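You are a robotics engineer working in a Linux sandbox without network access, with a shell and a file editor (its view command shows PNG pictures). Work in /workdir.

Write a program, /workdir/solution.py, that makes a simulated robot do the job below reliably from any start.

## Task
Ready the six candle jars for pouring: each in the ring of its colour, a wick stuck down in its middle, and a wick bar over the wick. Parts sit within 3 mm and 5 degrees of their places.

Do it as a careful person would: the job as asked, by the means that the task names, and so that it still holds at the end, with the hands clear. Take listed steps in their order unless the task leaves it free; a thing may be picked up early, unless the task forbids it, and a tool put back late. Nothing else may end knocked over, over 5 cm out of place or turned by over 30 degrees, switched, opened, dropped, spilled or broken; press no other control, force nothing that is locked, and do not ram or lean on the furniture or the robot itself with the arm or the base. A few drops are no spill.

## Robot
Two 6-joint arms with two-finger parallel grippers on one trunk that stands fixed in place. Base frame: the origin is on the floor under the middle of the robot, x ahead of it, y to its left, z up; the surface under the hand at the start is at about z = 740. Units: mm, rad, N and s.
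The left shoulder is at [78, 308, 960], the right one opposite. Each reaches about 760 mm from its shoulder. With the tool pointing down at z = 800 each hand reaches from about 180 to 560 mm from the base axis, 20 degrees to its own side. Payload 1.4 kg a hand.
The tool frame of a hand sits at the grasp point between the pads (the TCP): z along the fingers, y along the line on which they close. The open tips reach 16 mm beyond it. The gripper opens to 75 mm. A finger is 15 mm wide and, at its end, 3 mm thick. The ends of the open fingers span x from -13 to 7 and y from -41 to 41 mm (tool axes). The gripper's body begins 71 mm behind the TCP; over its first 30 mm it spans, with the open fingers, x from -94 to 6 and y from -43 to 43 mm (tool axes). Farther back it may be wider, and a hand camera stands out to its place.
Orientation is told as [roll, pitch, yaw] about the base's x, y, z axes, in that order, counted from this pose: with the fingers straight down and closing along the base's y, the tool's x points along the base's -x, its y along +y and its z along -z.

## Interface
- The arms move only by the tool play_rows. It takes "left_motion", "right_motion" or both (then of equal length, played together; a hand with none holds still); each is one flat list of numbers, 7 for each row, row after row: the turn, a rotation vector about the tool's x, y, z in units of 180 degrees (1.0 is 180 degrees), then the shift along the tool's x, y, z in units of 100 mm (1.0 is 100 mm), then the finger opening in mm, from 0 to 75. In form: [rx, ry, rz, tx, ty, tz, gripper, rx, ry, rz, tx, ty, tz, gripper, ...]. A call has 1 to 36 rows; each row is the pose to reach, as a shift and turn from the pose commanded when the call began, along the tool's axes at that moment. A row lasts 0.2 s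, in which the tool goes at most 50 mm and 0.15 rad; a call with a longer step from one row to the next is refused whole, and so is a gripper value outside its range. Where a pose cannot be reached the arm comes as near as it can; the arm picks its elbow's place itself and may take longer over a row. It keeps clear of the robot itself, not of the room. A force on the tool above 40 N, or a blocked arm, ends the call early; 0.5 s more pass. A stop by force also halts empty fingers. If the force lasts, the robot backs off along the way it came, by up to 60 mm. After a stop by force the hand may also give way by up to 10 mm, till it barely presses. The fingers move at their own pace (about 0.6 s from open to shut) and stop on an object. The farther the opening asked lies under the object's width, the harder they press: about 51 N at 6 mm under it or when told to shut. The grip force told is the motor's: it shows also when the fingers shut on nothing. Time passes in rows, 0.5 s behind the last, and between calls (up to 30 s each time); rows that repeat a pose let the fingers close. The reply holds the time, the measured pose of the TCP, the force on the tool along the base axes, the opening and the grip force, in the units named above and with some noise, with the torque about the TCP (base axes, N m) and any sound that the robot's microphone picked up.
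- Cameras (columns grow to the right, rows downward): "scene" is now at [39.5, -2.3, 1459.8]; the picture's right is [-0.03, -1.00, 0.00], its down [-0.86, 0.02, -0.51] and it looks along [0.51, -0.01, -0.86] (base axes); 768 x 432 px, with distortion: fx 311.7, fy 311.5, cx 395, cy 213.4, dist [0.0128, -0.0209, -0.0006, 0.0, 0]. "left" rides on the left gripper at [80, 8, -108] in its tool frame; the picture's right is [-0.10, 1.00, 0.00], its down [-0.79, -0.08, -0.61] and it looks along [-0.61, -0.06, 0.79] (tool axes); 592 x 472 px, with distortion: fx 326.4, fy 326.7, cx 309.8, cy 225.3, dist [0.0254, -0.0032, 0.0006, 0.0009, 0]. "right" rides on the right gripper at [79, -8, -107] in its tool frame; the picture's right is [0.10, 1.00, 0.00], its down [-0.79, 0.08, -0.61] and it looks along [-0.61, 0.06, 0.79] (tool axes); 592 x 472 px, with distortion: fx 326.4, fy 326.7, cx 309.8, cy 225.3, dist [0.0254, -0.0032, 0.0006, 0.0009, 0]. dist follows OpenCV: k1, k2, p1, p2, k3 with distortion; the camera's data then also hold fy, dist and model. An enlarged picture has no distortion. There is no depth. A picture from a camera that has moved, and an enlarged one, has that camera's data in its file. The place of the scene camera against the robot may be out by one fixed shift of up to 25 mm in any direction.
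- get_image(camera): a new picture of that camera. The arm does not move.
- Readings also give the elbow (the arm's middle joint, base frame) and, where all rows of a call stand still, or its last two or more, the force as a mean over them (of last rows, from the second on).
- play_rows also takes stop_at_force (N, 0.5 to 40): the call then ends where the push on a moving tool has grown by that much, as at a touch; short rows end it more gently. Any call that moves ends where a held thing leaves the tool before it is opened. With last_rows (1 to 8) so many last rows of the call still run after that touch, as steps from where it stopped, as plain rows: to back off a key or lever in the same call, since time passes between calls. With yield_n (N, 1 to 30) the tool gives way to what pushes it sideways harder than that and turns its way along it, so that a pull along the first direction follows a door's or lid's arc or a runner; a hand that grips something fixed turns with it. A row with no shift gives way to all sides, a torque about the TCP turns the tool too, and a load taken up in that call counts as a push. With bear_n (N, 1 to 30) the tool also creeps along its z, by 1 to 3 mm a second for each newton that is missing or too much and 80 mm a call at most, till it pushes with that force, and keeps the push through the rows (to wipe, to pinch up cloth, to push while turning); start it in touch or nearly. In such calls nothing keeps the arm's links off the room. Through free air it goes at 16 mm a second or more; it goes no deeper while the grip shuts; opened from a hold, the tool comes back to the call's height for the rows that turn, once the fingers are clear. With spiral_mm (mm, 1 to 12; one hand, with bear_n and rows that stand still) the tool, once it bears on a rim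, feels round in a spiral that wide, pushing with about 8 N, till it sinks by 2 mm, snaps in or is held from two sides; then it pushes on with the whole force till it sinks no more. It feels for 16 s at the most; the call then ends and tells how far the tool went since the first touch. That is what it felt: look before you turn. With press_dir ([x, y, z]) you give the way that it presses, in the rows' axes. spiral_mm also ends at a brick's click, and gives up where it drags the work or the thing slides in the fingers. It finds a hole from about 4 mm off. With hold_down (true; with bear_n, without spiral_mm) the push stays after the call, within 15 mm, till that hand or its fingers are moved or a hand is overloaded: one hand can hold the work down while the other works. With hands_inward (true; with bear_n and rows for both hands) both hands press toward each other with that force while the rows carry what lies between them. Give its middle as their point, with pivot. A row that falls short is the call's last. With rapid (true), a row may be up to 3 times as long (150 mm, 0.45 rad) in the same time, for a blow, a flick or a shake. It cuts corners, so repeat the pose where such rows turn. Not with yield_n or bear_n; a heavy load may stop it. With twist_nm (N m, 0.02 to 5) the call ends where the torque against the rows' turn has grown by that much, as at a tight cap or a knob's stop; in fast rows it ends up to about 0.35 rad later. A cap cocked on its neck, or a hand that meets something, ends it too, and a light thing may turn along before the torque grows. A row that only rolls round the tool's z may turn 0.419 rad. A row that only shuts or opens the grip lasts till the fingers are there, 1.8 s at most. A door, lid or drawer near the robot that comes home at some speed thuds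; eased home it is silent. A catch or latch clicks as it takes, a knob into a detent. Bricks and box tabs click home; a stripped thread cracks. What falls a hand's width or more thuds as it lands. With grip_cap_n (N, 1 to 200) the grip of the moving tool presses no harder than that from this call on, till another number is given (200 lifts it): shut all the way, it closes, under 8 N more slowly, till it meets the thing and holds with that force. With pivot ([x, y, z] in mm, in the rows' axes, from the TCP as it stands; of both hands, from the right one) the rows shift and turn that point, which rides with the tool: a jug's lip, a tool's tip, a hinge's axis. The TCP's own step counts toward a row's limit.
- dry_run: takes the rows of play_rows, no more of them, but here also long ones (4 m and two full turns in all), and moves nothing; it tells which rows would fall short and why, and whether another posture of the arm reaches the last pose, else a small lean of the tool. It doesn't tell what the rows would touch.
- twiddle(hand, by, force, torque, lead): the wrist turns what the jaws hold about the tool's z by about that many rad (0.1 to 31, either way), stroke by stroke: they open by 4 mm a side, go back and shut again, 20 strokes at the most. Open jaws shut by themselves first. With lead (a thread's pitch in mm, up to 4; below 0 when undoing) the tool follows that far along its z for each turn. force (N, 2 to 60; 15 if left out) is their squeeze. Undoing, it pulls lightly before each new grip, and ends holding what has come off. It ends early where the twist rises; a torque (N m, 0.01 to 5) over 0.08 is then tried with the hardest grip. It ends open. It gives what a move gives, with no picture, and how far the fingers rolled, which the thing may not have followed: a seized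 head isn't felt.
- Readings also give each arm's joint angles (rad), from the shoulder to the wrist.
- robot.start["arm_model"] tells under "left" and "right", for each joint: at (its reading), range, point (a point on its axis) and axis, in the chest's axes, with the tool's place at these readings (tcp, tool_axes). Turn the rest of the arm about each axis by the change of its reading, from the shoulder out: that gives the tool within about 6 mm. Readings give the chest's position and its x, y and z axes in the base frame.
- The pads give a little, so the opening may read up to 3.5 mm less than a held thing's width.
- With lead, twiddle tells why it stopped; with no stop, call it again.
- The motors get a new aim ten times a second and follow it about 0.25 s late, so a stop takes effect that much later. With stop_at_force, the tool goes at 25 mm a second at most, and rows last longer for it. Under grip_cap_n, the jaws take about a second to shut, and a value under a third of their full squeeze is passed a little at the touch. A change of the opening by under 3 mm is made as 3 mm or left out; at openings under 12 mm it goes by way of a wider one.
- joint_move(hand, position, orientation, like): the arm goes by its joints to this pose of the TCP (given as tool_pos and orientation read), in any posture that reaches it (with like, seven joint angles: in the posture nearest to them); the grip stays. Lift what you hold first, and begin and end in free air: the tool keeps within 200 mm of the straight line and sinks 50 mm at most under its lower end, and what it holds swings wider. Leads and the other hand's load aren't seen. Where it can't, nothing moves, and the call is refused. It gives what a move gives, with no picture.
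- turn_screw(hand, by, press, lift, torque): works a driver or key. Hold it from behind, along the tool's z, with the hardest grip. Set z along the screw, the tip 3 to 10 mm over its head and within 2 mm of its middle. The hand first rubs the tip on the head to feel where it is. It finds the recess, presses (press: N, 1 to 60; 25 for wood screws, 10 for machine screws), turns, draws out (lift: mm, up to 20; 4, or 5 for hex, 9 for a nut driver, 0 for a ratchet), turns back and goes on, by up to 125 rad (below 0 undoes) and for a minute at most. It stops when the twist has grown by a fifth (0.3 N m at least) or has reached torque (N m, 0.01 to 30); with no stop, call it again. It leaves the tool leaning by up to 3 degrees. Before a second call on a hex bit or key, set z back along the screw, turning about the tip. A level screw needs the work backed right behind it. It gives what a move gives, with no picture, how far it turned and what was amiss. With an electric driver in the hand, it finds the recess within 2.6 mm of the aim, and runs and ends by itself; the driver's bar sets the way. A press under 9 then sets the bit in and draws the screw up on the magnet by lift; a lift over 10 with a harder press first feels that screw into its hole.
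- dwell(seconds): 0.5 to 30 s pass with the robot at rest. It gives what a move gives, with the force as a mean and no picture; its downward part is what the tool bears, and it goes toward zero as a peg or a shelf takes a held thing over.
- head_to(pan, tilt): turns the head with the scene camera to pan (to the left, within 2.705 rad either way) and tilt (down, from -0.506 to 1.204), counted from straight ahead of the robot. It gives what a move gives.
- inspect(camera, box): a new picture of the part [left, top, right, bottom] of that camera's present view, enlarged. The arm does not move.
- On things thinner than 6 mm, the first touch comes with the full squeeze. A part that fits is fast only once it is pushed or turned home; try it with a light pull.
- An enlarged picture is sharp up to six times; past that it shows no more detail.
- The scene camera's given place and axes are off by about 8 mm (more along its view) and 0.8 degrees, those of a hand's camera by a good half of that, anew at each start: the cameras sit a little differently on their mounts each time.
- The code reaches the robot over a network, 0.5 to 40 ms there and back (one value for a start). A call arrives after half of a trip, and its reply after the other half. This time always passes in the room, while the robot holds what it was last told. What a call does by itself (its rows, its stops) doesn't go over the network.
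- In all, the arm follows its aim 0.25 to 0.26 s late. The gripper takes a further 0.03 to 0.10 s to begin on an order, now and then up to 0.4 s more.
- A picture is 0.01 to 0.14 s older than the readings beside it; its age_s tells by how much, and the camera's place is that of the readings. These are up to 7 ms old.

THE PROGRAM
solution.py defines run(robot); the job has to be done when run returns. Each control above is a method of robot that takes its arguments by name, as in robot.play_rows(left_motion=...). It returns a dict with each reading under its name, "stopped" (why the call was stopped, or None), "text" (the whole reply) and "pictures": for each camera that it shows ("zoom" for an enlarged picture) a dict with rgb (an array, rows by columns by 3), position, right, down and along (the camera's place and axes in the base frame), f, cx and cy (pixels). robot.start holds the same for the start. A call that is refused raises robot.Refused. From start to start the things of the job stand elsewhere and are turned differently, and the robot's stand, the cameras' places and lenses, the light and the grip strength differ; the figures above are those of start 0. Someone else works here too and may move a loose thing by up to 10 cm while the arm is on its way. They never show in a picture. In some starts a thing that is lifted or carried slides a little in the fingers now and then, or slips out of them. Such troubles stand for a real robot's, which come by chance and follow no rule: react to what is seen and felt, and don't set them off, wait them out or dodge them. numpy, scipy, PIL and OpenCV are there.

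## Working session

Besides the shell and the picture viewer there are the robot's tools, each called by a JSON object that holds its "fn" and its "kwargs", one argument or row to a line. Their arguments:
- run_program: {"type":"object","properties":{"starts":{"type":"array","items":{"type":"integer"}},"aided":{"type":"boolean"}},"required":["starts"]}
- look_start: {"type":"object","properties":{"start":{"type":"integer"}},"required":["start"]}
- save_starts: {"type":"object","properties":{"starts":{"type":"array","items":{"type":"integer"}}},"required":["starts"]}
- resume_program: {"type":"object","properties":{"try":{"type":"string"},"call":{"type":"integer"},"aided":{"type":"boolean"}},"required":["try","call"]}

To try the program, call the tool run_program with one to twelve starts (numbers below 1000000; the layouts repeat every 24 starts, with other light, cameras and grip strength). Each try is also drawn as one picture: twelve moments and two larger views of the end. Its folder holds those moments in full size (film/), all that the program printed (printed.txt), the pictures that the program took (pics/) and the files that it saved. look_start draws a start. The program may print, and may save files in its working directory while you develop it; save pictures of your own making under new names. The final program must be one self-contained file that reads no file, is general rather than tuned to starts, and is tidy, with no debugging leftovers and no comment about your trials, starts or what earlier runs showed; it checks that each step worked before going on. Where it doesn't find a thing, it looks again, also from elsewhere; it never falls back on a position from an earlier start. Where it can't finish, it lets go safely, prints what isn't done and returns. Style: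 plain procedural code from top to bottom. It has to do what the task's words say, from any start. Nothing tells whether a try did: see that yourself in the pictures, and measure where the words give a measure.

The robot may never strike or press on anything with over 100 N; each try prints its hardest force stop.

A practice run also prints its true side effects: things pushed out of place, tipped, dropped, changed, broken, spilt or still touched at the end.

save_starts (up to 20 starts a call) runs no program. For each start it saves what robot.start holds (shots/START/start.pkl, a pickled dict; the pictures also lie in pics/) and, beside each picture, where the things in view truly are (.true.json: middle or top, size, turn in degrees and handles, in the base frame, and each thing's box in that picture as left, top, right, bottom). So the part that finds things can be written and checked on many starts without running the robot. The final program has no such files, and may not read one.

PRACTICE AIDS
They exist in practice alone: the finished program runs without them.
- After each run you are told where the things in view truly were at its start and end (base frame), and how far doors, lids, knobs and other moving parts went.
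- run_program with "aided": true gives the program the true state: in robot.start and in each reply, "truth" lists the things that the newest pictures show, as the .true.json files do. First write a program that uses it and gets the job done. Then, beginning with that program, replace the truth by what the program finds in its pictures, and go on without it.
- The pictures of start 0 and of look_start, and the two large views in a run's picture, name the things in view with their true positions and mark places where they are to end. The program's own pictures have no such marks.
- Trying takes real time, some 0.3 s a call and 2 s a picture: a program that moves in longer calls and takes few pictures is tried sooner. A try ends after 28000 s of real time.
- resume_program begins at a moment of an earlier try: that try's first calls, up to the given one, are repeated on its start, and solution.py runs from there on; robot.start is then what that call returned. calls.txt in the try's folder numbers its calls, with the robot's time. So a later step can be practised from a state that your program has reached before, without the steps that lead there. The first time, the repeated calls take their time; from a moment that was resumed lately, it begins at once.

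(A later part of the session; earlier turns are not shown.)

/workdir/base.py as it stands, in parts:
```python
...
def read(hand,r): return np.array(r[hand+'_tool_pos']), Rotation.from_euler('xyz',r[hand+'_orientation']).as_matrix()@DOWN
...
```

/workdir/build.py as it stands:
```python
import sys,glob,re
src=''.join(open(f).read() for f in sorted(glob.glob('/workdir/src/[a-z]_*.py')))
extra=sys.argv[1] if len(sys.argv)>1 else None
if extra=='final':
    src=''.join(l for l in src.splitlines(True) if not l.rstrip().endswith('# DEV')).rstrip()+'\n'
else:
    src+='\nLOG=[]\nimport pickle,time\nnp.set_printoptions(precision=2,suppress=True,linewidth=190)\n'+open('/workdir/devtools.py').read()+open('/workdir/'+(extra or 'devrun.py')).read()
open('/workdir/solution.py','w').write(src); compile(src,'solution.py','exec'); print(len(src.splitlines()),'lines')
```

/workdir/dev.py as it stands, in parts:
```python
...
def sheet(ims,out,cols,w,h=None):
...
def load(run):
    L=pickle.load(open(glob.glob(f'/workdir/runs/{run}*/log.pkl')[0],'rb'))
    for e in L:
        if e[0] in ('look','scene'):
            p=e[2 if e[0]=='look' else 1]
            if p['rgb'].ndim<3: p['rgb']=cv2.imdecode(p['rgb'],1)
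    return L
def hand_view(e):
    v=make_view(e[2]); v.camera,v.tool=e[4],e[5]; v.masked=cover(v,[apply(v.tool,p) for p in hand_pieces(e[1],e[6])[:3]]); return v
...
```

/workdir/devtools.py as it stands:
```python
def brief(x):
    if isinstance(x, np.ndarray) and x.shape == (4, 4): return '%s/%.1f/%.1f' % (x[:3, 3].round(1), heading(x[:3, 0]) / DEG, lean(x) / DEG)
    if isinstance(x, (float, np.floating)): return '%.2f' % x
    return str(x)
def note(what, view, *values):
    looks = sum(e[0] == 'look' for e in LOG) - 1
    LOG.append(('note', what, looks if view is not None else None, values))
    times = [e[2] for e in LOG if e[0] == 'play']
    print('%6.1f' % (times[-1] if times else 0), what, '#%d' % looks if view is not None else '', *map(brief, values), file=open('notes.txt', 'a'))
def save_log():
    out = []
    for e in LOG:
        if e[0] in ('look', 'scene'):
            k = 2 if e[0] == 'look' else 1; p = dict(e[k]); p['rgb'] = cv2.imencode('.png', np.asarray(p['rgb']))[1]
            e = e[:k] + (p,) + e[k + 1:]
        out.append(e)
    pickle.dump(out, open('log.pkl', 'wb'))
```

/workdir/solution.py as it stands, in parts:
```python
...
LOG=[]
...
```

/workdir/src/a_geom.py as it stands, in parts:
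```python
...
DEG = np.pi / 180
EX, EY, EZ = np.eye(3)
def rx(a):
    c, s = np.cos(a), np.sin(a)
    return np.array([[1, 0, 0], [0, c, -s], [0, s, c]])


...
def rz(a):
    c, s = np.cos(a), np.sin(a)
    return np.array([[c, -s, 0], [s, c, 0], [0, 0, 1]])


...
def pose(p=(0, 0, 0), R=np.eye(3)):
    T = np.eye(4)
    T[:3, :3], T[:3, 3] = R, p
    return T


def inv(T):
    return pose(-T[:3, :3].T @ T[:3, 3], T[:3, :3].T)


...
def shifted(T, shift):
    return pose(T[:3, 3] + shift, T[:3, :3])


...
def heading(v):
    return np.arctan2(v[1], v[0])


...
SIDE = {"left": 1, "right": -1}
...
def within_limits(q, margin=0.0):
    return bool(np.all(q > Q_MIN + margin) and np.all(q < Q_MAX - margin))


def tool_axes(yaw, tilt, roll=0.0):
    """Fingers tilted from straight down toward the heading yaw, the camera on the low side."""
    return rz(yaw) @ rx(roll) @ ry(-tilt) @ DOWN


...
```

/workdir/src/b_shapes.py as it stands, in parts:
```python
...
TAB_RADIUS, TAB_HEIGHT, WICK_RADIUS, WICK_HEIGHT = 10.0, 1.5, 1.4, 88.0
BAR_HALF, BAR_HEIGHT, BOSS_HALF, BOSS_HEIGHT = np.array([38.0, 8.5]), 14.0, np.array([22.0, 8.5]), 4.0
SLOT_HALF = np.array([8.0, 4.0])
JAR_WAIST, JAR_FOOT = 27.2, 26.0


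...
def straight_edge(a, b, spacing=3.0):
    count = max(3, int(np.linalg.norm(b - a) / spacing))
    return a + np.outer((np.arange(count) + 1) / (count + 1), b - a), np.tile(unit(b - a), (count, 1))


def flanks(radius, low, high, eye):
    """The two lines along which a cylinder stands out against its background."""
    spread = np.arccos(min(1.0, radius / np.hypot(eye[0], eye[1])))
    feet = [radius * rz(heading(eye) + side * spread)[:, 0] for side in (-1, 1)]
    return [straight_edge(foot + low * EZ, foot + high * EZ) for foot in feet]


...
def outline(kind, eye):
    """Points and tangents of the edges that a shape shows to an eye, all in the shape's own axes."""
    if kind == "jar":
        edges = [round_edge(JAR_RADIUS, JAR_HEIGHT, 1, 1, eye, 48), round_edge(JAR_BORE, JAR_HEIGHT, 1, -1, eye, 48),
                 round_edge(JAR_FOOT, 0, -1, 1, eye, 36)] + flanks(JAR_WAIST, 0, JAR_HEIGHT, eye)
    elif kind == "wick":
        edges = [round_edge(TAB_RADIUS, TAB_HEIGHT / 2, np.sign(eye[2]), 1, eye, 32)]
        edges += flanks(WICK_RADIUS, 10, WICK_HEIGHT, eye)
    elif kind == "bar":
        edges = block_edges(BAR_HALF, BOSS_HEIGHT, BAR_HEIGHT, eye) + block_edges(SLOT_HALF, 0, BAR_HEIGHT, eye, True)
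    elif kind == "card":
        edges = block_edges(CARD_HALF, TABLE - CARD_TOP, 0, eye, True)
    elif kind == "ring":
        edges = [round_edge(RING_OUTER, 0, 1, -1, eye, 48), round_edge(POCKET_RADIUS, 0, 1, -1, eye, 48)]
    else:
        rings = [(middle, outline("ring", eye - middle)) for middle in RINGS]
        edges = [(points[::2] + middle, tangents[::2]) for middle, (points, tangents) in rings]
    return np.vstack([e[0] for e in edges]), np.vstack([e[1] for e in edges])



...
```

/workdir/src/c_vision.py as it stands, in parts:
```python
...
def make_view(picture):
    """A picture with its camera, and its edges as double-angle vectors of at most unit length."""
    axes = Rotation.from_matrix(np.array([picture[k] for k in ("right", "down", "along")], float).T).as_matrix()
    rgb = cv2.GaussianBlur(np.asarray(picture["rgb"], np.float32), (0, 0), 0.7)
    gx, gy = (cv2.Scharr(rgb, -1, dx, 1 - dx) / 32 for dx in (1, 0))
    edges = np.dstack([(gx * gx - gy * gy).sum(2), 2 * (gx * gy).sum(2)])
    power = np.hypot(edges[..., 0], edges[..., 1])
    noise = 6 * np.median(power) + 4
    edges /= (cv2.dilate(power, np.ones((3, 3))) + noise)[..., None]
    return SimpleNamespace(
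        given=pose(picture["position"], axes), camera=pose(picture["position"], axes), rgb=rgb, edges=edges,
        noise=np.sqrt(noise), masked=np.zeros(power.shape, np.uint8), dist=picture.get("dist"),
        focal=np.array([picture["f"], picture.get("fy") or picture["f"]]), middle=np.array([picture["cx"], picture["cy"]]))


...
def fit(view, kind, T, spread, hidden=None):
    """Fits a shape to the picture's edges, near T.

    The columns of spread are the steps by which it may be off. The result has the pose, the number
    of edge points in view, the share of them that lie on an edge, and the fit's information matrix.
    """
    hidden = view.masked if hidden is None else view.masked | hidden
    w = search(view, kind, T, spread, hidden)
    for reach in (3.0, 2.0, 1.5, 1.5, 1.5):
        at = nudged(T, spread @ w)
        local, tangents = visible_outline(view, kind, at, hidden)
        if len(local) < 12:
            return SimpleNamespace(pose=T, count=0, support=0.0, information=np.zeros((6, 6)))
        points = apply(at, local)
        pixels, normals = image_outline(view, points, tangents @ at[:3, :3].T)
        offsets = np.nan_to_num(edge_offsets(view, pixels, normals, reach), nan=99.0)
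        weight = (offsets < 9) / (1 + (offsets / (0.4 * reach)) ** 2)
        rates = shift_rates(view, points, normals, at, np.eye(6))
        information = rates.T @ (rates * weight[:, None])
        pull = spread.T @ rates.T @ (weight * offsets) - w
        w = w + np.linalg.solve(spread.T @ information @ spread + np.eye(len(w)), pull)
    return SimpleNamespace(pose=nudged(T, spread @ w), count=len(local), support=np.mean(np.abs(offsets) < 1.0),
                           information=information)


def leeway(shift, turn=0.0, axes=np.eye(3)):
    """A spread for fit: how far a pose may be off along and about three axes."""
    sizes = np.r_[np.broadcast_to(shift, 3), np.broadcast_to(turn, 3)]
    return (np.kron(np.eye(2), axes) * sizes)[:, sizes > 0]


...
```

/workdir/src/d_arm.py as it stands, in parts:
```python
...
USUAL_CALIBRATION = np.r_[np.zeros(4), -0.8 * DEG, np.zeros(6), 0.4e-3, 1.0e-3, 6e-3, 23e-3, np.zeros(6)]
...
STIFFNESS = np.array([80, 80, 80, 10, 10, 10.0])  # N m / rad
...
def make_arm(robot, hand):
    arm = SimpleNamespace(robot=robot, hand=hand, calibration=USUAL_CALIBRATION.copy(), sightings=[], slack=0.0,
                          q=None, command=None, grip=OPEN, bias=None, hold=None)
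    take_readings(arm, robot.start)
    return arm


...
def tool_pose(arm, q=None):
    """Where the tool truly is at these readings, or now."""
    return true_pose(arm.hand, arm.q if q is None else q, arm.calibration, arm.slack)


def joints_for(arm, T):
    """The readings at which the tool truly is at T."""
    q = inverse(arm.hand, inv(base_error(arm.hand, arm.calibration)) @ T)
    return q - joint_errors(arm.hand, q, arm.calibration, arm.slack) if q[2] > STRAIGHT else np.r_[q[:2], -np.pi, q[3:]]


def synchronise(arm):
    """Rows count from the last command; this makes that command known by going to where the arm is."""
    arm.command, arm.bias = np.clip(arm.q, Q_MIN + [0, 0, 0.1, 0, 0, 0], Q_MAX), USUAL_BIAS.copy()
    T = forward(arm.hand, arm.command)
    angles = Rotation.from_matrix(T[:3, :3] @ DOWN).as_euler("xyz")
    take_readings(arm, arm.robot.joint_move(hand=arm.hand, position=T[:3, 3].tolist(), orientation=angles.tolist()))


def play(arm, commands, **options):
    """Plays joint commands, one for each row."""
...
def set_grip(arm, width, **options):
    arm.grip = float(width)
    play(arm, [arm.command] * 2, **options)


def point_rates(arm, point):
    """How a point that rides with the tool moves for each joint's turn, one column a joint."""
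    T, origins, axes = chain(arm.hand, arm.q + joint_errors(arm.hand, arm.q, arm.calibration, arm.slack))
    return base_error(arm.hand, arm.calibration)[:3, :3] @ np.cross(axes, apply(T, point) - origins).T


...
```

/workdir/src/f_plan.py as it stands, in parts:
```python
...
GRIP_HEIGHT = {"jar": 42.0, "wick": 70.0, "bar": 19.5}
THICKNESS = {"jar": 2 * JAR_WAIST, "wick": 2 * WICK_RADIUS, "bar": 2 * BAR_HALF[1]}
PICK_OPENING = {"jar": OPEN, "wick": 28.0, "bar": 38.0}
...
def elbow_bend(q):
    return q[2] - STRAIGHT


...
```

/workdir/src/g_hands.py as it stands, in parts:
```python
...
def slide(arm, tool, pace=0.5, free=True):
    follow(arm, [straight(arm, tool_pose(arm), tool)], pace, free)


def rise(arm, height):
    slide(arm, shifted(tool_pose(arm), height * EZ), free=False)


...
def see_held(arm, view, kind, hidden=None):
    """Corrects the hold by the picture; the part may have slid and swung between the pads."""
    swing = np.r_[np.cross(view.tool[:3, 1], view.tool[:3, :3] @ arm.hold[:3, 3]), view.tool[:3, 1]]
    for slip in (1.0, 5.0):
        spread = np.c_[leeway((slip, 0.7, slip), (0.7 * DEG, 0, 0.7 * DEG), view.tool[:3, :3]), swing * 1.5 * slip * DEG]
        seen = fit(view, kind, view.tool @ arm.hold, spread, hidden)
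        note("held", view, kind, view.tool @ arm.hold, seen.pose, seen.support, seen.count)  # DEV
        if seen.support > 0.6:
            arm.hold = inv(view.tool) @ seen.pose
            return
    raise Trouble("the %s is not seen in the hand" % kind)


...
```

```bash
cd /workdir && python3 - <<'E'
p='src/b_shapes.py'; s=open(p).read()
s=s.replace("SLOT_HALF = np.array([8.0, 4.0])","SLOT_HALF = np.array([8.0, 3.5])")
s=s.replace("JAR_WAIST, JAR_FOOT = 27.2, 26.0\n","JAR_FLANK, JAR_FOOT = (26.9, 27.8), 26.0\n")
s=s.replace('''def flanks(radius, low, high, eye):
    """The two lines along which a cylinder stands out against its background."""
    spread = np.arccos(min(1.0, radius / np.hypot(eye[0], eye[1])))
    feet = [radius * rz(heading(eye) + side * spread)[:, 0] for side in (-1, 1)]
    return [straight_edge(foot + low * EZ, foot + high * EZ) for foot in feet]''','''def flanks(radii, low, high, eye):
    """The two lines along which a round body stands out against its background."""
    spread = np.arccos(min(1.0, radii[1] / np.hypot(eye[0], eye[1])))
    sides = [rz(heading(eye) + side * spread)[:, 0] for side in (-1, 1)]
    return [straight_edge(radii[0] * side + low * EZ, radii[1] * side + high * EZ) for side in sides]''')
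s=s.replace("flanks(JAR_WAIST, 0,","flanks(JAR_FLANK, 0,").replace("flanks(WICK_RADIUS, 10,","flanks((WICK_RADIUS, WICK_RADIUS), 10,")
open(p,'w').write(s)
p='src/f_plan.py'; s=open(p).read(); s=s.replace('"jar": 2 * JAR_WAIST','"jar": 2 * JAR_FLANK[1]'); open(p,'w').write(s)
p='src/c_vision.py'; s=open(p).read()
s=s.replace('''    for reach in (3.0, 2.0, 1.5, 1.5, 1.5):
''','''    near = np.clip(0.65 * view.focal[0] / np.linalg.norm((T - view.camera)[:3, 3]), 1.0, 1.6)
    for reach in (3.0, 2.0, 1.5, 1.5, 1.5):
''').replace("np.abs(offsets) < 1.0),","np.abs(offsets) < near),")
open(p,'w').write(s)
p='src/g_hands.py'; s=open(p).read(); s=s.replace("leeway((slip, 0.7, slip)","leeway((slip, 1.2, slip)").replace("if seen.support > 0.6:\n            arm.hold","if seen.support > 0.55:\n            arm.hold"); open(p,'w').write(s)
E
cat > t16.py <<'E'
from dev import *
import dev
src=open('src/c_vision.py').read()
for blur,k in ((0.7,6),(1.0,6),(1.0,3),(1.3,4)):
  exec(src.replace('(0, 0), 0.7)','(0, 0), %g)'%blur).replace('noise = 6 * np.median(power) + 4','noise = %g * np.median(power) + %g'%(k,4*(.7/blur)**2)),dev.__dict__)
  out=[]
  for run in ('015','016'):
    L=load(run); looks=[e for e in L if e[0]=='look']
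    for e in L:
        if e[0]=='note' and e[1] in('pick','held') and e[3][2] is not None and (run=='016' or e[2]<32):
            v=dev.hand_view(looks[e[2]]); r=dev.fit(v,e[3][0],e[3][2],leeway(1.5,(.02,.02,.02*(e[3][0]=='bar'))))
            out.append('%s:%.2f'%(e[3][0][0],r.support))
  print(blur,k,*out,v.noise)
E
python3 t16.py
```

```text
0.7 6 j:0.87 j:0.78 j:0.91 w:0.82 w:0.86 b:0.98 b:0.91 b:0.89 j:0.65 j:0.72 j:0.64 6.6050496
1.0 6 j:0.82 j:0.78 j:0.89 w:0.74 w:0.90 b:0.98 b:0.91 b:0.86 j:0.64 j:0.74 j:0.67 5.177901
1.0 3 j:0.84 j:0.78 j:0.89 w:0.74 w:0.90 b:0.98 b:0.91 b:0.89 j:0.66 j:0.74 j:0.71 3.7927995
1.3 4 j:0.77 j:0.80 j:0.84 w:0.73 w:0.90 b:0.97 b:0.89 b:0.84 j:0.63 j:0.74 j:0.66 3.5812354
```

```bash
cd /workdir && python3 build.py exp8.py
```

```text
1379 lines
```

{"fn": "run_program", "kwargs": {
  "starts": [3],
  "aided": true
}}

```text
start 3: the program ran to its end; ended at 354 s after 316 calls; force stops 0; side effects: cd wick3 is still touched; picture: runs/017_start3/film.png
truly, at the start (base frame, mm): candle jar middle [319.0, 328.0, 770.0], turned -21.0 degrees; tabbed wick middle [345.0, -209.0, 789.0], turned -109.0 degrees; wick bar middle [600.0, -210.0, 747.0], turned -5.0 degrees; candle jar middle [355.0, 40.0, 770.0], turned -156.0 degrees; tabbed wick middle [326.0, -266.0, 789.0], turned -109.0 degrees; wick bar middle [568.0, -252.0, 747.0], turned -1.0 degrees; candle jar middle [493.0, 372.0, 770.0], turned -174.0 degrees; tabbed wick middle [306.0, -323.0, 789.0], turned -109.0 degrees; wick bar middle [521.0, -307.0, 747.0], turned 15.0 degrees; candle jar middle [505.0, 233.0, 770.0], turned -49.0 degrees; tabbed wick middle [402.0, -229.0, 789.0], turned -109.0 degrees; wick bar middle [504.0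, -383.0, 747.0], turned -24.0 degrees; candle jar middle [728.0, 324.0, 770.0], turned -63.0 degrees; tabbed wick middle [383.0, -286.0, 789.0], turned -109.0 degrees; wick bar middle [674.0, -332.0, 747.0], turned -17.0 degrees; candle jar middle [635.0, 302.0, 770.0], turned 92.0 degrees
truly, at the end (base frame, mm): candle jar middle [319.0, 328.0, 770.0], turned -21.0 degrees; tabbed wick middle [472.0, -103.0, 802.0], turned -105.0 degrees; wick bar middle [600.0, -210.0, 747.0], turned -5.0 degrees; candle jar middle [567.0, -102.0, 782.0], turned 177.0 degrees; tabbed wick middle [326.0, -266.0, 789.0], turned -109.0 degrees; wick bar middle [568.0, -252.0, 747.0], turned -1.0 degrees; candle jar middle [493.0, 372.0, 770.0], turned -174.0 degrees; tabbed wick middle [306.0, -323.0, 789.0], turned -109.0 degrees; wick bar middle [521.0, -307.0, 747.0], turned 15.0 degrees; candle jar middle [474.0, -102.0, 782.0], turned -84.0 degrees; tabbed wick middle [568.0, -102.0, 802.0], turned -101.0 degrees; wick bar middle [504.0, -383.0, 747.0], turned -24.0 degrees; candle jar middle [728.0, 324.0, 770.0], turned -63.0 degrees; tabbed wick middle [383.0, -286.0, 789.0], turned -109.0 degrees; wick bar middle [674.0, -332.0, 747.0], turned -17.0 degrees; candle jar middle [635.0, 302.0, 770.0], turned 92.0 degrees
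Traceback (most recent call last):
  File "solution.py", line 1373, in run
    pick_up(scene,t,c.pick); (place_jar if kind=='jar' else test_wick)(scene,t,c.place,ring)
                             ~~~~~~~~~~~~~~~~~~~~~~~~~~~~~~~~~~~~~~~~~^^^^^^^^^^^^^^^^^^^^^^
  File "solution.py", line 1354, in test_wick
    if force: press(arm, foot, force)
              ~~~~~^^^^^^^^^^^^^^^^^^
  File "solution.py", line 1257, in press
    play(arm, list(np.linspace(arm.command, rest + share * torque / STIFFNESS, 4)[1:]))
    ~~~~^^^^^^^^^^^^^^^^^^^^^^^^^^^^^^^^^^^^^^^^^^^^^^^^^^^^^^^^^^^^^^^^^^^^^^^^^^^^^^^
  File "solution.py", line 565, in play
    reply = arm.robot.play_rows(**{arm.hand + "_motion": [float(v) for v in rows]}, **options)
Refused: row 3 steps farther than a row can; nothing moved
```

```bash
cd /workdir && grep -E "TRUTH|PLAN|press  1" runs/017*/notes.txt | cut -c1-220; python3 - <<'E'
from dev import *
L=load('017')
seen=set()
for e in L:
    if e[0]=='play':
        for l in e[8]['text'].splitlines():
            k=l.split(':')[0]
            if k not in seen and k not in e[8]: seen.add(k); print(e[2],l[:200])
E
```

```text
  65.2 PLAN  jar 5 left 2.66 [520.1 244.8 782. ]/173.2/147.0 [492.5 -90.5 794. ]/137.9/147.0
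 112.1 PLAN  wick 5 right 0.55 [ 365.8 -199.6  815. ]/-161.8/165.0 [492.5 -90.5 828. ]/-154.2/165.0
 130.0 TRUTH down  0 [('wick', [474.0, -102.0, 803.0], 1), (' jar', [474.0, -102.0, 782.0], 0)]
 132.1 TRUTH up  0 [-0.62 -1.21  6.74] [('wick', [472.0, -103.0, 807.0], 0), (' jar', [474.0, -102.0, 782.0], 0)]
 137.8 press  1.00 [492.56 -90.61 758.11] [-2.3 -1.   1. ] [ 0.29 12.58  1.45  3.69 -2.14  3.83]
 139.0 press  1.00 [492.53 -90.64 758.21] [-1.9 -1.4  2. ] [ 0.46 12.86  1.37  3.47 -2.08  3.81]
 140.1 TRUTH down  2 [('wick', [474.0, -102.0, 802.0], 0), (' jar', [474.0, -102.0, 782.0], 0)]
 142.0 TRUTH up  2 [1.51 0.14 6.92] [('wick', [475.0, -102.0, 808.0], 0), (' jar', [474.0, -102.0, 782.0], 0)]
 148.5 press  1.00 [492.08 -90.46 757.87] [-5.  -1.7  3.3] [ 0.87 20.99 13.08  0.92 -2.54 -0.14]
 149.6 press  1.00 [492.09 -90.46 757.97] [-4.1 -0.9  2.2] [ 0.87 21.22 13.08  0.79 -2.54 -0.14]
 150.7 TRUTH down  4 [('wick', [474.0, -102.0, 802.0], 0), (' jar', [474.0, -102.0, 782.0], 0)]
 152.8 TRUTH up  4 [1.17 0.52 8.84] [('wick', [474.0, -102.0, 810.0], 0), (' jar', [474.0, -102.0, 782.0], 0)]
 159.9 press  1.00 [491.46 -91.69 757.52] [-4.1 -1.8  5.1] [-4.39 29.46  8.79 13.89  3.16  1.93]
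 161.0 press  1.00 [491.05 -91.48 757.72] [-1.5 -0.9  3.1] [-2.33 29.68  9.29 12.25  1.54  1.82]
 162.1 TRUTH down  6 [('wick', [473.0, -103.0, 802.0], 1), (' jar', [474.0, -102.0, 782.0], 0)]
 164.0 TRUTH up  6 [-1.51 -0.74  5.93] [('wick', [472.0, -103.0, 807.0], 0), (' jar', [474.0, -102.0, 782.0], 0)]
 169.7 press  1.00 [492.3  -90.86 757.39] [0.1 0.1 5.1] [-0.27 46.72 22.16 18.42  0.6   2.02]
 170.9 press  1.00 [492.   -91.02 757.08] [-0.4  0.2  6.1] [-0.09 46.32 21.69 18.18  0.67  2.  ]
 172.0 TRUTH down  9 [('wick', [474.0, -102.0, 802.0], 0), (' jar', [474.0, -102.0, 782.0], 0)]
 173.9 TRUTH up  9 [1.36 0.11 8.71] [('wick', [474.0, -102.0, 809.0], 0), (' jar', [474.0, -102.0, 782.0], 0)]
 181.1 press  1.00 [491.51 -90.73 756.75] [-0.8 -0.9  9.9] [-1.12 61.35 34.26 20.06  0.2   1.77]
 182.2 press  1.00 [491.39 -90.78 756.65] [-1.6 -0.3 10.4] [-1.2  60.98 34.53 19.54  0.17  1.78]
 183.3 TRUTH down  12 [('wick', [474.0, -102.0, 802.0], 0), (' jar', [474.0, -102.0, 782.0], 0)]
 185.2 TRUTH up  12 [-0.42  0.06  9.  ] [('wick', [473.0, -102.0, 810.0], 0), (' jar', [474.0, -102.0, 782.0], 0)]
 190.9 press  1.00 [491.2  -90.69 756.09] [-0.8 -0.6 14.1] [ 0.94 80.17 50.73 28.24 -2.03  0.81]
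 192.0 press  1.00 [491.18 -90.68 755.88] [-2.7 -0.8 14.1] [ 0.77 78.93 52.14 27.25 -2.09  0.83]
 193.1 TRUTH down  16 [('wick', [474.0, -102.0, 802.0], 0), (' jar', [474.0, -102.0, 782.0], 0)]
 195.0 TRUTH up  16 [1.5  0.6  7.74] [('wick', [474.0, -102.0, 809.0], 0), (' jar', [474.0, -102.0, 782.0], 0)]
 200.0 press  1.00 [489.18 -91.73 755.95] [ 2.5  0.9 18.4] [ -3.96 105.73  58.11  36.01   3.14   2.64]
 201.2 press  1.00 [488.87 -91.33 755.85] [ 0.8  0.3 18.4] [ -2.3  105.58  57.97  35.94   1.02   2.68]
 202.3 TRUTH down  20 [('wick', [472.0, -102.0, 802.0], 0), (' jar', [474.0, -102.0, 782.0], 0)]
 204.2 TRUTH up  20 [-2.77 -0.45  7.5 ] [('wick', [471.0, -103.0, 809.0], 0), (' jar', [474.0, -102.0, 782.0], 0)]
 209.3 press  1.00 [488.98 -91.82 755.15] [-3.6 -0.4 23.4] [ -0.52 133.    77.41  41.55   1.54   0.59]
 210.4 press  1.00 [488.74 -91.47 755.05] [-2.8 -1.  23.3] [ -0.13 132.82  77.32  41.57  -0.32   0.56]
 211.6 TRUTH down  25 [('wick', [471.0, -103.0, 802.0], 0), (' jar', [474.0, -102.0, 782.0], 0)]
 213.5 TRUTH up  25 [-2.4  -0.69  8.88] [('wick', [471.0, -103.0, 810.0], 1), (' jar', [474.0, -102.0, 782.0], 0)]
 222.2 PLAN  jar 2 right 1.52 [372.   50.8 782. ]/-131.6/155.0 [584.5 -89.7 794. ]/-158.2/155.0
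 250.5 PLAN  wick 2 right 2.64 [ 422.8 -218.9  815. ]/-167.4/155.0 [584.5 -89.7 828. ]/-158.2/155.0
 268.4 TRUTH down  0 [('wick', [472.0, -103.0, 802.0], 0), (' jar', [566.0, -102.0, 782.0], 0), (' jar', [474.0, -102.0, 782.0], 0), ('wick', [567.0, -103.0, 802.0], 1)]
 270.6 TRUTH up  0 [-0.13 -0.51  5.01] [('wick', [472.0, -103.0, 802.0], 0), (' jar', [566.0, -102.0, 782.0], 0), (' jar', [474.0, -102.0, 782.0], 0), ('wick', [566.0, -103.0, 806.0], 0)]
 276.4 press  1.00 [584.61 -90.79 758.58] [-3.9 -1.2  1.5] [-1.25 15.53 -0.43  5.97 -2.12 -0.19]
 277.5 press  1.00 [584.72 -90.75 758.68] [-1.6 -0.4  2. ] [-1.19 15.61 -0.26  6.12 -2.1  -0.19]
 278.6 TRUTH down  2 [('wick', [472.0, -103.0, 802.0], 0), (' jar', [566.0, -102.0, 782.0], 0), (' jar', [474.0, -102.0, 782.0], 0), ('wick', [567.0, -103.0, 802.0], 0)]
 280.5 TRUTH up  2 [ 0.9  -0.12  7.2 ] [('wick', [472.0, -103.0, 802.0], 0), (' jar', [566.0, -102.0, 782.0], 0), (' jar', [474.0, -102.0, 782.0], 0), ('wick', [567.0, -103.0, 808.0], 0)]
 286.9 press  1.00 [583.84 -91.75 758.24] [1.9 0.3 6.3] [-0.9  24.34  9.56 12.07  0.6   1.24]
 288.1 press  1.00 [583.85 -91.75 758.44] [0.8 0.2 3.1] [-0.9  24.74  9.56 11.85  0.6   1.24]
 289.3 TRUTH down  4 [('wick', [472.0, -103.0, 802.0], 0), (' jar', [566.0, -102.0, 782.0], 0), (' jar', [474.0, -102.0, 782.0], 0), ('wick', [568.0, -103.0, 803.0], 0)]
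 291.2 TRUTH up  4 [-0.07 -0.77  7.06] [('wick', [472.0, -103.0, 802.0], 0), (' jar', [566.0, -102.0, 782.0], 0), (' jar', [474.0, -102.0, 782.0], 0), ('wick', [566.0, -103.0, 808.0], 1)]
 296.3 press  1.00 [585.13 -90.5  757.88] [4.3 0.9 6.6] [ 0.09 40.6  12.84 36.43  0.5   1.03]
 297.4 press  1.00 [584.92 -90.38 757.68] [-3.1 -1.4  5. ] [ 0.68 39.38 14.57 34.79 -0.32  0.98]
 298.6 TRUTH down  6 [('wick', [472.0, -103.0, 802.0], 0), (' jar', [566.0, -102.0, 782.0], 0), (' jar', [474.0, -102.0, 782.0], 0), ('wick', [569.0, -102.0, 804.0], 0)]
 300.8 TRUTH up  6 [1.91 0.86 9.51] [('wick', [472.0, -103.0, 802.0], 0), (' jar', [566.0, -102.0, 782.0], 0), (' jar', [474.0, -102.0, 782.0], 0), ('wick', [568.0, -102.0, 810.0], 0)]
 307.8 press  1.00 [584.19 -90.87 756.62] [-1.  -1.1  8.2] [-0.01 61.59 22.42 60.03 -2.86  1.15]
 309.0 press  1.00 [584.19 -90.87 756.72] [ 0.2 -0.4  8.7] [-0.01 61.8  22.42 59.92 -2.86  1.15]
 310.1 TRUTH down  9 [('wick', [472.0, -103.0, 802.0], 0), (' jar', [566.0, -102.0, 782.0], 0), (' jar', [474.0, -102.0, 782.0], 0), ('wick', [566.0, -103.0, 802.0], 0)]
 312.2 TRUTH up  9 [ 1.66 -0.1  10.25] [('wick', [472.0, -103.0, 802.0], 0), (' jar', [566.0, -102.0, 782.0], 0), (' jar', [474.0, -102.0, 782.0], 0), ('wick', [567.0, -103.0, 811.0], 0)]
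 317.8 press  1.00 [585.27 -90.74 756.17] [-4.2 -1.  11.3] [-1.28 81.46 32.76 70.75 -2.96  0.1 ]
 318.9 press  1.00 [585.36 -91.   756.37] [-1.3 -1.4 11. ] [-2.64 81.64 33.24 70.07 -1.77  0.05]
 320.1 TRUTH down  12 [('wick', [472.0, -103.0, 802.0], 0), (' jar', [566.0, -102.0, 782.0], 0), (' jar', [474.0, -102.0, 782.0], 0), ('wick', [569.0, -102.0, 803.0], 0)]
 322.2 TRUTH up  12 [ 6.06  1.76 11.65] [('wick', [472.0, -103.0, 802.0], 0), (' jar', [566.0, -102.0, 782.0], 0), (' jar', [474.0, -102.0, 782.0], 0), ('wick', [571.0, -101.0, 812.0], 0)]
 330.1 press  1.00 [585.14 -90.37 755.95] [ 4.   1.8 15.6] [ -2.73 100.88  44.11  95.75  -1.35   2.06]
 331.2 press  1.00 [584.69 -90.54 755.74] [ 2.4  1.7 13.8] [ -2.81 101.62  42.13  95.91  -1.37   2.06]
 332.5 TRUTH down  16 [('wick', [472.0, -103.0, 802.0], 0), (' jar', [567.0, -102.0, 782.0], 0), (' jar', [474.0, -102.0, 782.0], 0), ('wick', [569.0, -102.0, 802.0], 0)]
 334.4 TRUTH up  16 [5.41 2.12 9.64] [('wick', [472.0, -103.0, 802.0], 0), (' jar', [567.0, -102.0, 782.0], 0), (' jar', [474.0, -102.0, 782.0], 0), ('wick', [570.0, -101.0, 810.0], 0)]
 342.4 press  1.00 [581.72 -92.79 754.12] [-4.1 -1.  16.9] [ -2.07 129.52  63.47 111.47  -3.09   0.14]
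 343.5 press  1.00 [581.8  -92.78 754.22] [-3.8  0.  18.7] [ -1.86 129.65  63.58 111.52  -3.02   0.12]
 344.6 TRUTH down  20 [('wick', [472.0, -103.0, 802.0], 0), (' jar', [567.0, -102.0, 782.0], 0), (' jar', [474.0, -102.0, 782.0], 0), ('wick', [568.0, -103.0, 802.0], 0)]
 346.5 TRUTH up  20 [ 1.26 -0.4   5.2 ] [('wick', [472.0, -103.0, 802.0], 0), (' jar', [567.0, -102.0, 782.0], 0), (' jar', [474.0, -102.0, 782.0], 0), ('wick', [567.0, -103.0, 806.0], 1)]
 352.4 press  1.00 [579.24 -93.41 751.61] [ 2.1  0.3 21.8] [ -3.41 154.    77.73 145.78  -4.79   0.58]
 353.6 press  1.00 [579.23 -93.51 752.11] [ 3.2  1.6 21.9] [ -2.19 155.11  77.6  145.02  -4.41   0.49]
```

```bash
cd /workdir; python3 - <<'E'
from dev import *
L=load('017'); looks=[e for e in L if e[0]=='look']
ids=[e[2] for e in L if e[0]=='note' and e[1]=='pick' and e[3][0]=='wick']; print(ids)
L2=load('015'); l2=[e for e in L2 if e[0]=='look']
f=lambda im,b: cv2.resize(im[b[1]:b[3],b[0]:b[2]][::-1,::-1,::-1],None,fx=4,fy=4,interpolation=cv2.INTER_CUBIC)
sheet([f(looks[ids[1]][2]['rgb'],(180,0,592,230)),f(l2[36][2]['rgb'],(180,0,592,230)),f(l2[37][2]['rgb'],(230,40,400,200)),f(l2[39][2]['rgb'],(230,40,400,200))],'v/a.png',2,780,500)
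E
```

```text
[24, 40]
```

View /workdir/v/a.png

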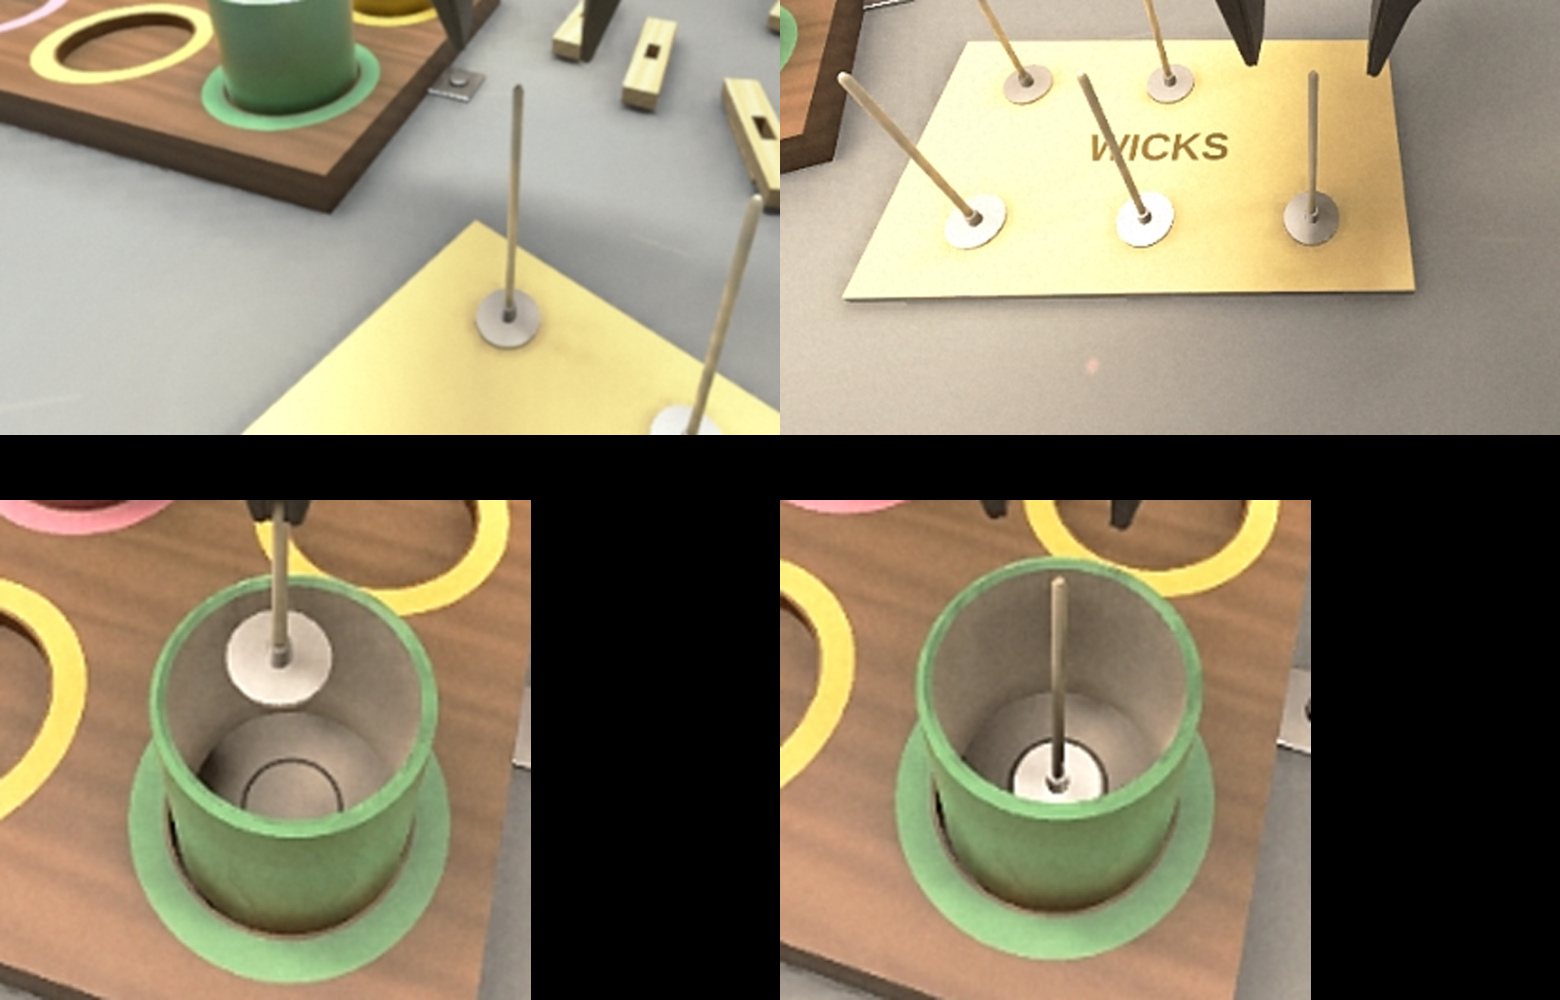

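```bash
cd /workdir && awk '$0 ~ /17[0-9]\.[0-9]|18[0-5]\.[0-9]/' runs/017*/calls.txt | cut -c1-120 | head -30; cat > exp9.py <<'E'
def tz(robot):
    tr=[e for e in LOG if e[0]=='play'][-1][8]['truth']
    return [(t['name'][-4:],t['centre'],t['tilt'],t['yaw']) for t in tr if t['centre'][2]>(771 if 'jar' in t['name'] else 790)]
def run(robot):
    arm=make_arm(robot,'right'); arm.grip=0; synchronise(arm); set_grip(arm,0)
    foot=inv(tool_pose(arm))[:3,:3]@(-70*EZ); T0=tool_pose(arm)
    def say(w): print(w,(tool_pose(arm)-T0)[:3,3],arm.force,arm.width,tz(robot),[l for l in LOG[-1][8]['text'].splitlines() if 'ound' in l] if LOG[-1][0]=='play' else '')
    def pull(w):
        rise(arm,10); say(w); slide(arm,shifted(T0,-1*EZ),.3,False)
    say('start')
    def hold(force,secs):
        torque = point_rates(arm, foot).T @ (-force * EZ) / 1000; rest=arm.q+arm.bias
        play(arm,list(np.linspace(arm.command,rest+torque/STIFFNESS,8)[1:])); robot.dwell(seconds=secs); set_grip(arm,0); say('pressing')
        play(arm,list(np.linspace(arm.command,rest,8)[1:]))
    hold(12,15); pull('after long press')
    hold(12,1); set_grip(arm,16); robot.dwell(seconds=20); set_grip(arm,16); say('released')
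    set_grip(arm,0); pull('regrip')
    hold(33,2); pull('after 33 N')
    hold(12,1); set_grip(arm,16)
    for d in (9,12,15):
        slide(arm,T0@pose([0,d,0]),.2,False); say('side %d'%d)
    slide(arm,T0,.2,False); say('back'); rise(arm,45)
E
python3 build.py exp9.py
```

```text
132 170.9 s play_rows
133 172.0 s play_rows
134 172.9 s play_rows
135 172.9 s get_image
136 173.9 s play_rows
137 174.6 s play_rows
138 175.3 s play_rows
139 176.1 s play_rows
140 176.8 s play_rows
141 177.5 s play_rows
142 178.8 s play_rows
143 179.9 s play_rows
144 181.1 s play_rows
145 182.2 s play_rows
146 183.3 s play_rows
147 184.2 s play_rows
148 184.2 s get_image
149 185.2 s play_rows
150 185.9 s play_rows
1363 lines
```

{"fn": "resume_program", "kwargs": {
  "try": "017_start3",
  "call": 146,
  "aided": true
}}

```text
start 3: the program ran to its end; ended at 264 s after 34 calls; force stops 0; side effects: none; picture: runs/018_start3/film.png
truly, at the start (base frame, mm): candle jar middle [319.0, 328.0, 770.0], turned -21.0 degrees; tabbed wick middle [345.0, -209.0, 789.0], turned -109.0 degrees; wick bar middle [600.0, -210.0, 747.0], turned -5.0 degrees; candle jar middle [355.0, 40.0, 770.0], turned -156.0 degrees; tabbed wick middle [326.0, -266.0, 789.0], turned -109.0 degrees; wick bar middle [568.0, -252.0, 747.0], turned -1.0 degrees; candle jar middle [493.0, 372.0, 770.0], turned -174.0 degrees; tabbed wick middle [306.0, -323.0, 789.0], turned -109.0 degrees; wick bar middle [521.0, -307.0, 747.0], turned 15.0 degrees; candle jar middle [505.0, 233.0, 770.0], turned -49.0 degrees; tabbed wick middle [402.0, -229.0, 789.0], turned -109.0 degrees; wick bar middle [504.0, -383.0, 747.0], turned -24.0 degrees; candle jar middle [728.0, 324.0, 770.0], turned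 -63.0 degrees; tabbed wick middle [383.0, -286.0, 789.0], turned -109.0 degrees; wick bar middle [674.0, -332.0, 747.0], turned -17.0 degrees; candle jar middle [635.0, 302.0, 770.0], turned 92.0 degrees
truly, at the end (base frame, mm): candle jar middle [319.0, 328.0, 770.0], turned -21.0 degrees; tabbed wick middle [473.0, -101.0, 802.0], turned -105.0 degrees; wick bar middle [600.0, -210.0, 747.0], turned -5.0 degrees; candle jar middle [355.0, 40.0, 770.0], turned -156.0 degrees; tabbed wick middle [326.0, -266.0, 789.0], turned -109.0 degrees; wick bar middle [568.0, -252.0, 747.0], turned -1.0 degrees; candle jar middle [493.0, 372.0, 770.0], turned -174.0 degrees; tabbed wick middle [306.0, -323.0, 789.0], turned -109.0 degrees; wick bar middle [521.0, -307.0, 747.0], turned 15.0 degrees; candle jar middle [474.0, -102.0, 782.0], turned -85.0 degrees; tabbed wick middle [402.0, -229.0, 789.0], turned -109.0 degrees; candle jar middle [728.0, 324.0, 770.0], turned -63.0 degrees; tabbed wick middle [383.0, -286.0, 789.0], turned -109.0 degrees; wick bar middle [674.0, -332.0, 747.0], turned -17.0 degrees; candle jar middle [635.0, 302.0, 770.0], turned 92.0 degrees; tabbed wick middle [363.0, -342.0, 789.0], turned -109.0 degrees
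start [0. 0. 0.] [-0.3 -0.3  0.2] 1.6 [('wick', [474.0, -102.0, 802.0], 0, -105.0), (' jar', [474.0, -102.0, 782.0], 0, -84.0)] []
pressing [-1.02 -0.14 -1.9 ] [-0.5 -0.2 11.5] 1.6 [('wick', [474.0, -101.0, 802.0], 0, -105.0), (' jar', [474.0, -102.0, 782.0], 0, -84.0)] []
after long press [-0.48  0.14  7.69] [ 0.1  1.  -1.4] 1.6 [('wick', [473.0, -101.0, 809.0], 1, -105.0), (' jar', [474.0, -102.0, 782.0], 0, -84.0)] []
pressing [-1.05 -0.2  -1.6 ] [ 0.6 -0.1 10.2] 1.6 [('wick', [474.0, -101.0, 802.0], 0, -105.0), (' jar', [474.0, -102.0, 782.0], 0, -85.0)] []
released [-0.09  0.03 -0.3 ] [ 0.3 -0.9 -0.8] 15.6 [('wick', [474.0, -101.0, 802.0], 0, -105.0), (' jar', [474.0, -102.0, 782.0], 0, -85.0)] []
regrip [-0.13  0.1   7.79] [-4.8 -2.6 -2.3] 1.6 [('wick', [474.0, -101.0, 809.0], 1, -105.0), (' jar', [474.0, -102.0, 782.0], 0, -85.0)] []
pressing [-5.45 -2.87 -9.78] [-2.1 -0.8 28.2] 1.6 [('wick', [474.0, -101.0, 802.0], 0, -105.0), (' jar', [474.0, -102.0, 782.0], 0, -85.0)] []
after 33 N [ 0.26 -0.14  7.29] [-1.8 -0.8 -2.1] 1.6 [('wick', [474.0, -101.0, 809.0], 1, -105.0), (' jar', [474.0, -102.0, 782.0], 0, -85.0)] []
pressing [-1.33 -0.6  -1.99] [-1.5 -0.6 11.6] 1.6 [('wick', [473.0, -101.0, 802.0], 0, -105.0), (' jar', [474.0, -102.0, 782.0], 0, -85.0)] []
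side 9 [-3.7   6.09 -0.14] [2.5 1.6 1.3] 15.6 [('wick', [473.0, -101.0, 802.0], 0, -105.0), (' jar', [474.0, -102.0, 782.0], 0, -85.0)] []
side 12 [-5.38  9.87 -0.67] [3.7 0.8 1.2] 15.6 [('wick', [471.0, -98.0, 803.0], 5, -105.0), (' jar', [474.0, -102.0, 782.0], 0, -85.0)] []
side 15 [-3.41 13.06  1.81] [-5.2 -4.3 -0.9] 15.6 [('wick', [472.0, -96.0, 803.0], 7, -105.0), (' jar', [474.0, -102.0, 782.0], 0, -85.0)] []
back [-2.05  1.47 -0.51] [ 0.8  1.6 -0.7] 15.6 [('wick', [473.0, -101.0, 802.0], 0, -105.0), (' jar', [474.0, -102.0, 782.0], 0, -85.0)] []
```

```bash
cd /workdir; python3 - <<'E'
from dev import *
arms={h:SimpleNamespace(hand=h,calibration=USUAL_CALIBRATION.copy(),slack=0.) for h in SIDE}
for x in (571,600,616,625):
  for y in (32,-60,-152):
    out=[]
    for askew in (0,2.5):
      for minbend in (14,25):
        best=None
        for roll in np.arange(0,25,1.):
            for h,a in arms.items():
                for tilt in (0,15,25,33,40,46,51,56):
                    for off in (4,12,20):
                        yaw=-SIDE[h]*(90-askew)*DEG
                        part=pose([x,y,808+43],rz(yaw)@rx(-SIDE[h]*roll*DEG)); T=part@pose([-off,0,19.5],tool_axes(0,tilt*DEG)); q=joints_for(a,T)
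                        if within_limits(q,.02) and elbow_bend(q)>minbend*DEG and (best is None): best=(roll,h[0],tilt,off)
            if best: break
        out.append(best and '%2d %s t%d o%d'%best)
    print(x,y,out)
E
```

```text
571 32 [' 0 l t46 o12', ' 0 l t51 o12', ' 0 l t46 o4', ' 0 l t46 o20']
571 -60 [' 0 l t56 o20', ' 0 r t51 o4', ' 0 l t56 o4', ' 0 l t56 o20']
571 -152 [' 0 r t33 o4', ' 0 r t46 o4', ' 0 r t33 o4', ' 0 r t40 o4']
600 32 [None, None, None, None]
600 -60 [None, None, ' 0 r t56 o20', None]
600 -152 [None, None, None, None]
616 32 [None, None, None, None]
616 -60 [None, None, None, None]
616 -152 [None, None, None, None]
625 32 [None, None, None, None]
625 -60 [None, None, None, None]
625 -152 [None, None, None, None]
```

```bash
cd /workdir && python3 - <<'E'
from dev import *
arms={h:SimpleNamespace(hand=h,calibration=USUAL_CALIBRATION.copy(),slack=0.) for h in SIDE}
for x in (571,616,625):
  for y in (32,-60,-152):
    out=[]
    for askew in (0,2.5):
      for minbend in (14,25):
        best=None
        for roll in np.arange(0,25,1.):
            for h,a in arms.items():
                for tilt in (0,15,25,33,40,46,51):
                    for off in (4,12,20):
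                        yaw=-SIDE[h]*(90-askew)*DEG
                        part=pose([x,y,808+43],rz(yaw)@rx(SIDE[h]*roll*DEG)); T=part@pose([-off,0,19.5],tool_axes(0,tilt*DEG)); q=joints_for(a,T)
                        if within_limits(q,.02) and elbow_bend(q)>minbend*DEG and (best is None): best=(roll,h[0],tilt,off)
            if best: break
        out.append(best and '%2d %s t%d o%d'%best)
    print(x,y,out)
E
```

```text
571 32 [' 0 l t46 o12', ' 0 l t51 o12', ' 0 l t46 o4', ' 0 l t46 o20']
571 -60 [' 0 r t46 o4', ' 0 r t51 o4', ' 0 r t40 o4', ' 0 r t46 o4']
571 -152 [' 0 r t33 o4', ' 0 r t46 o4', ' 0 r t33 o4', ' 0 r t40 o4']
616 32 [' 9 l t51 o20', '12 l t51 o4', ' 7 l t51 o20', ' 9 l t51 o20']
616 -60 [' 9 r t51 o4', '11 r t51 o4', ' 6 r t51 o20', ' 9 r t51 o4']
616 -152 [' 9 r t40 o4', '11 r t40 o4', ' 7 r t46 o4', ' 9 r t46 o4']
625 32 ['12 l t51 o4', '14 l t51 o12', '10 l t51 o4', '12 l t51 o12']
625 -60 ['11 r t51 o4', '13 r t51 o4', ' 9 r t51 o4', '11 r t51 o12']
625 -152 ['11 r t40 o12', '13 r t40 o4', ' 9 r t46 o4', '11 r t46 o4']
```

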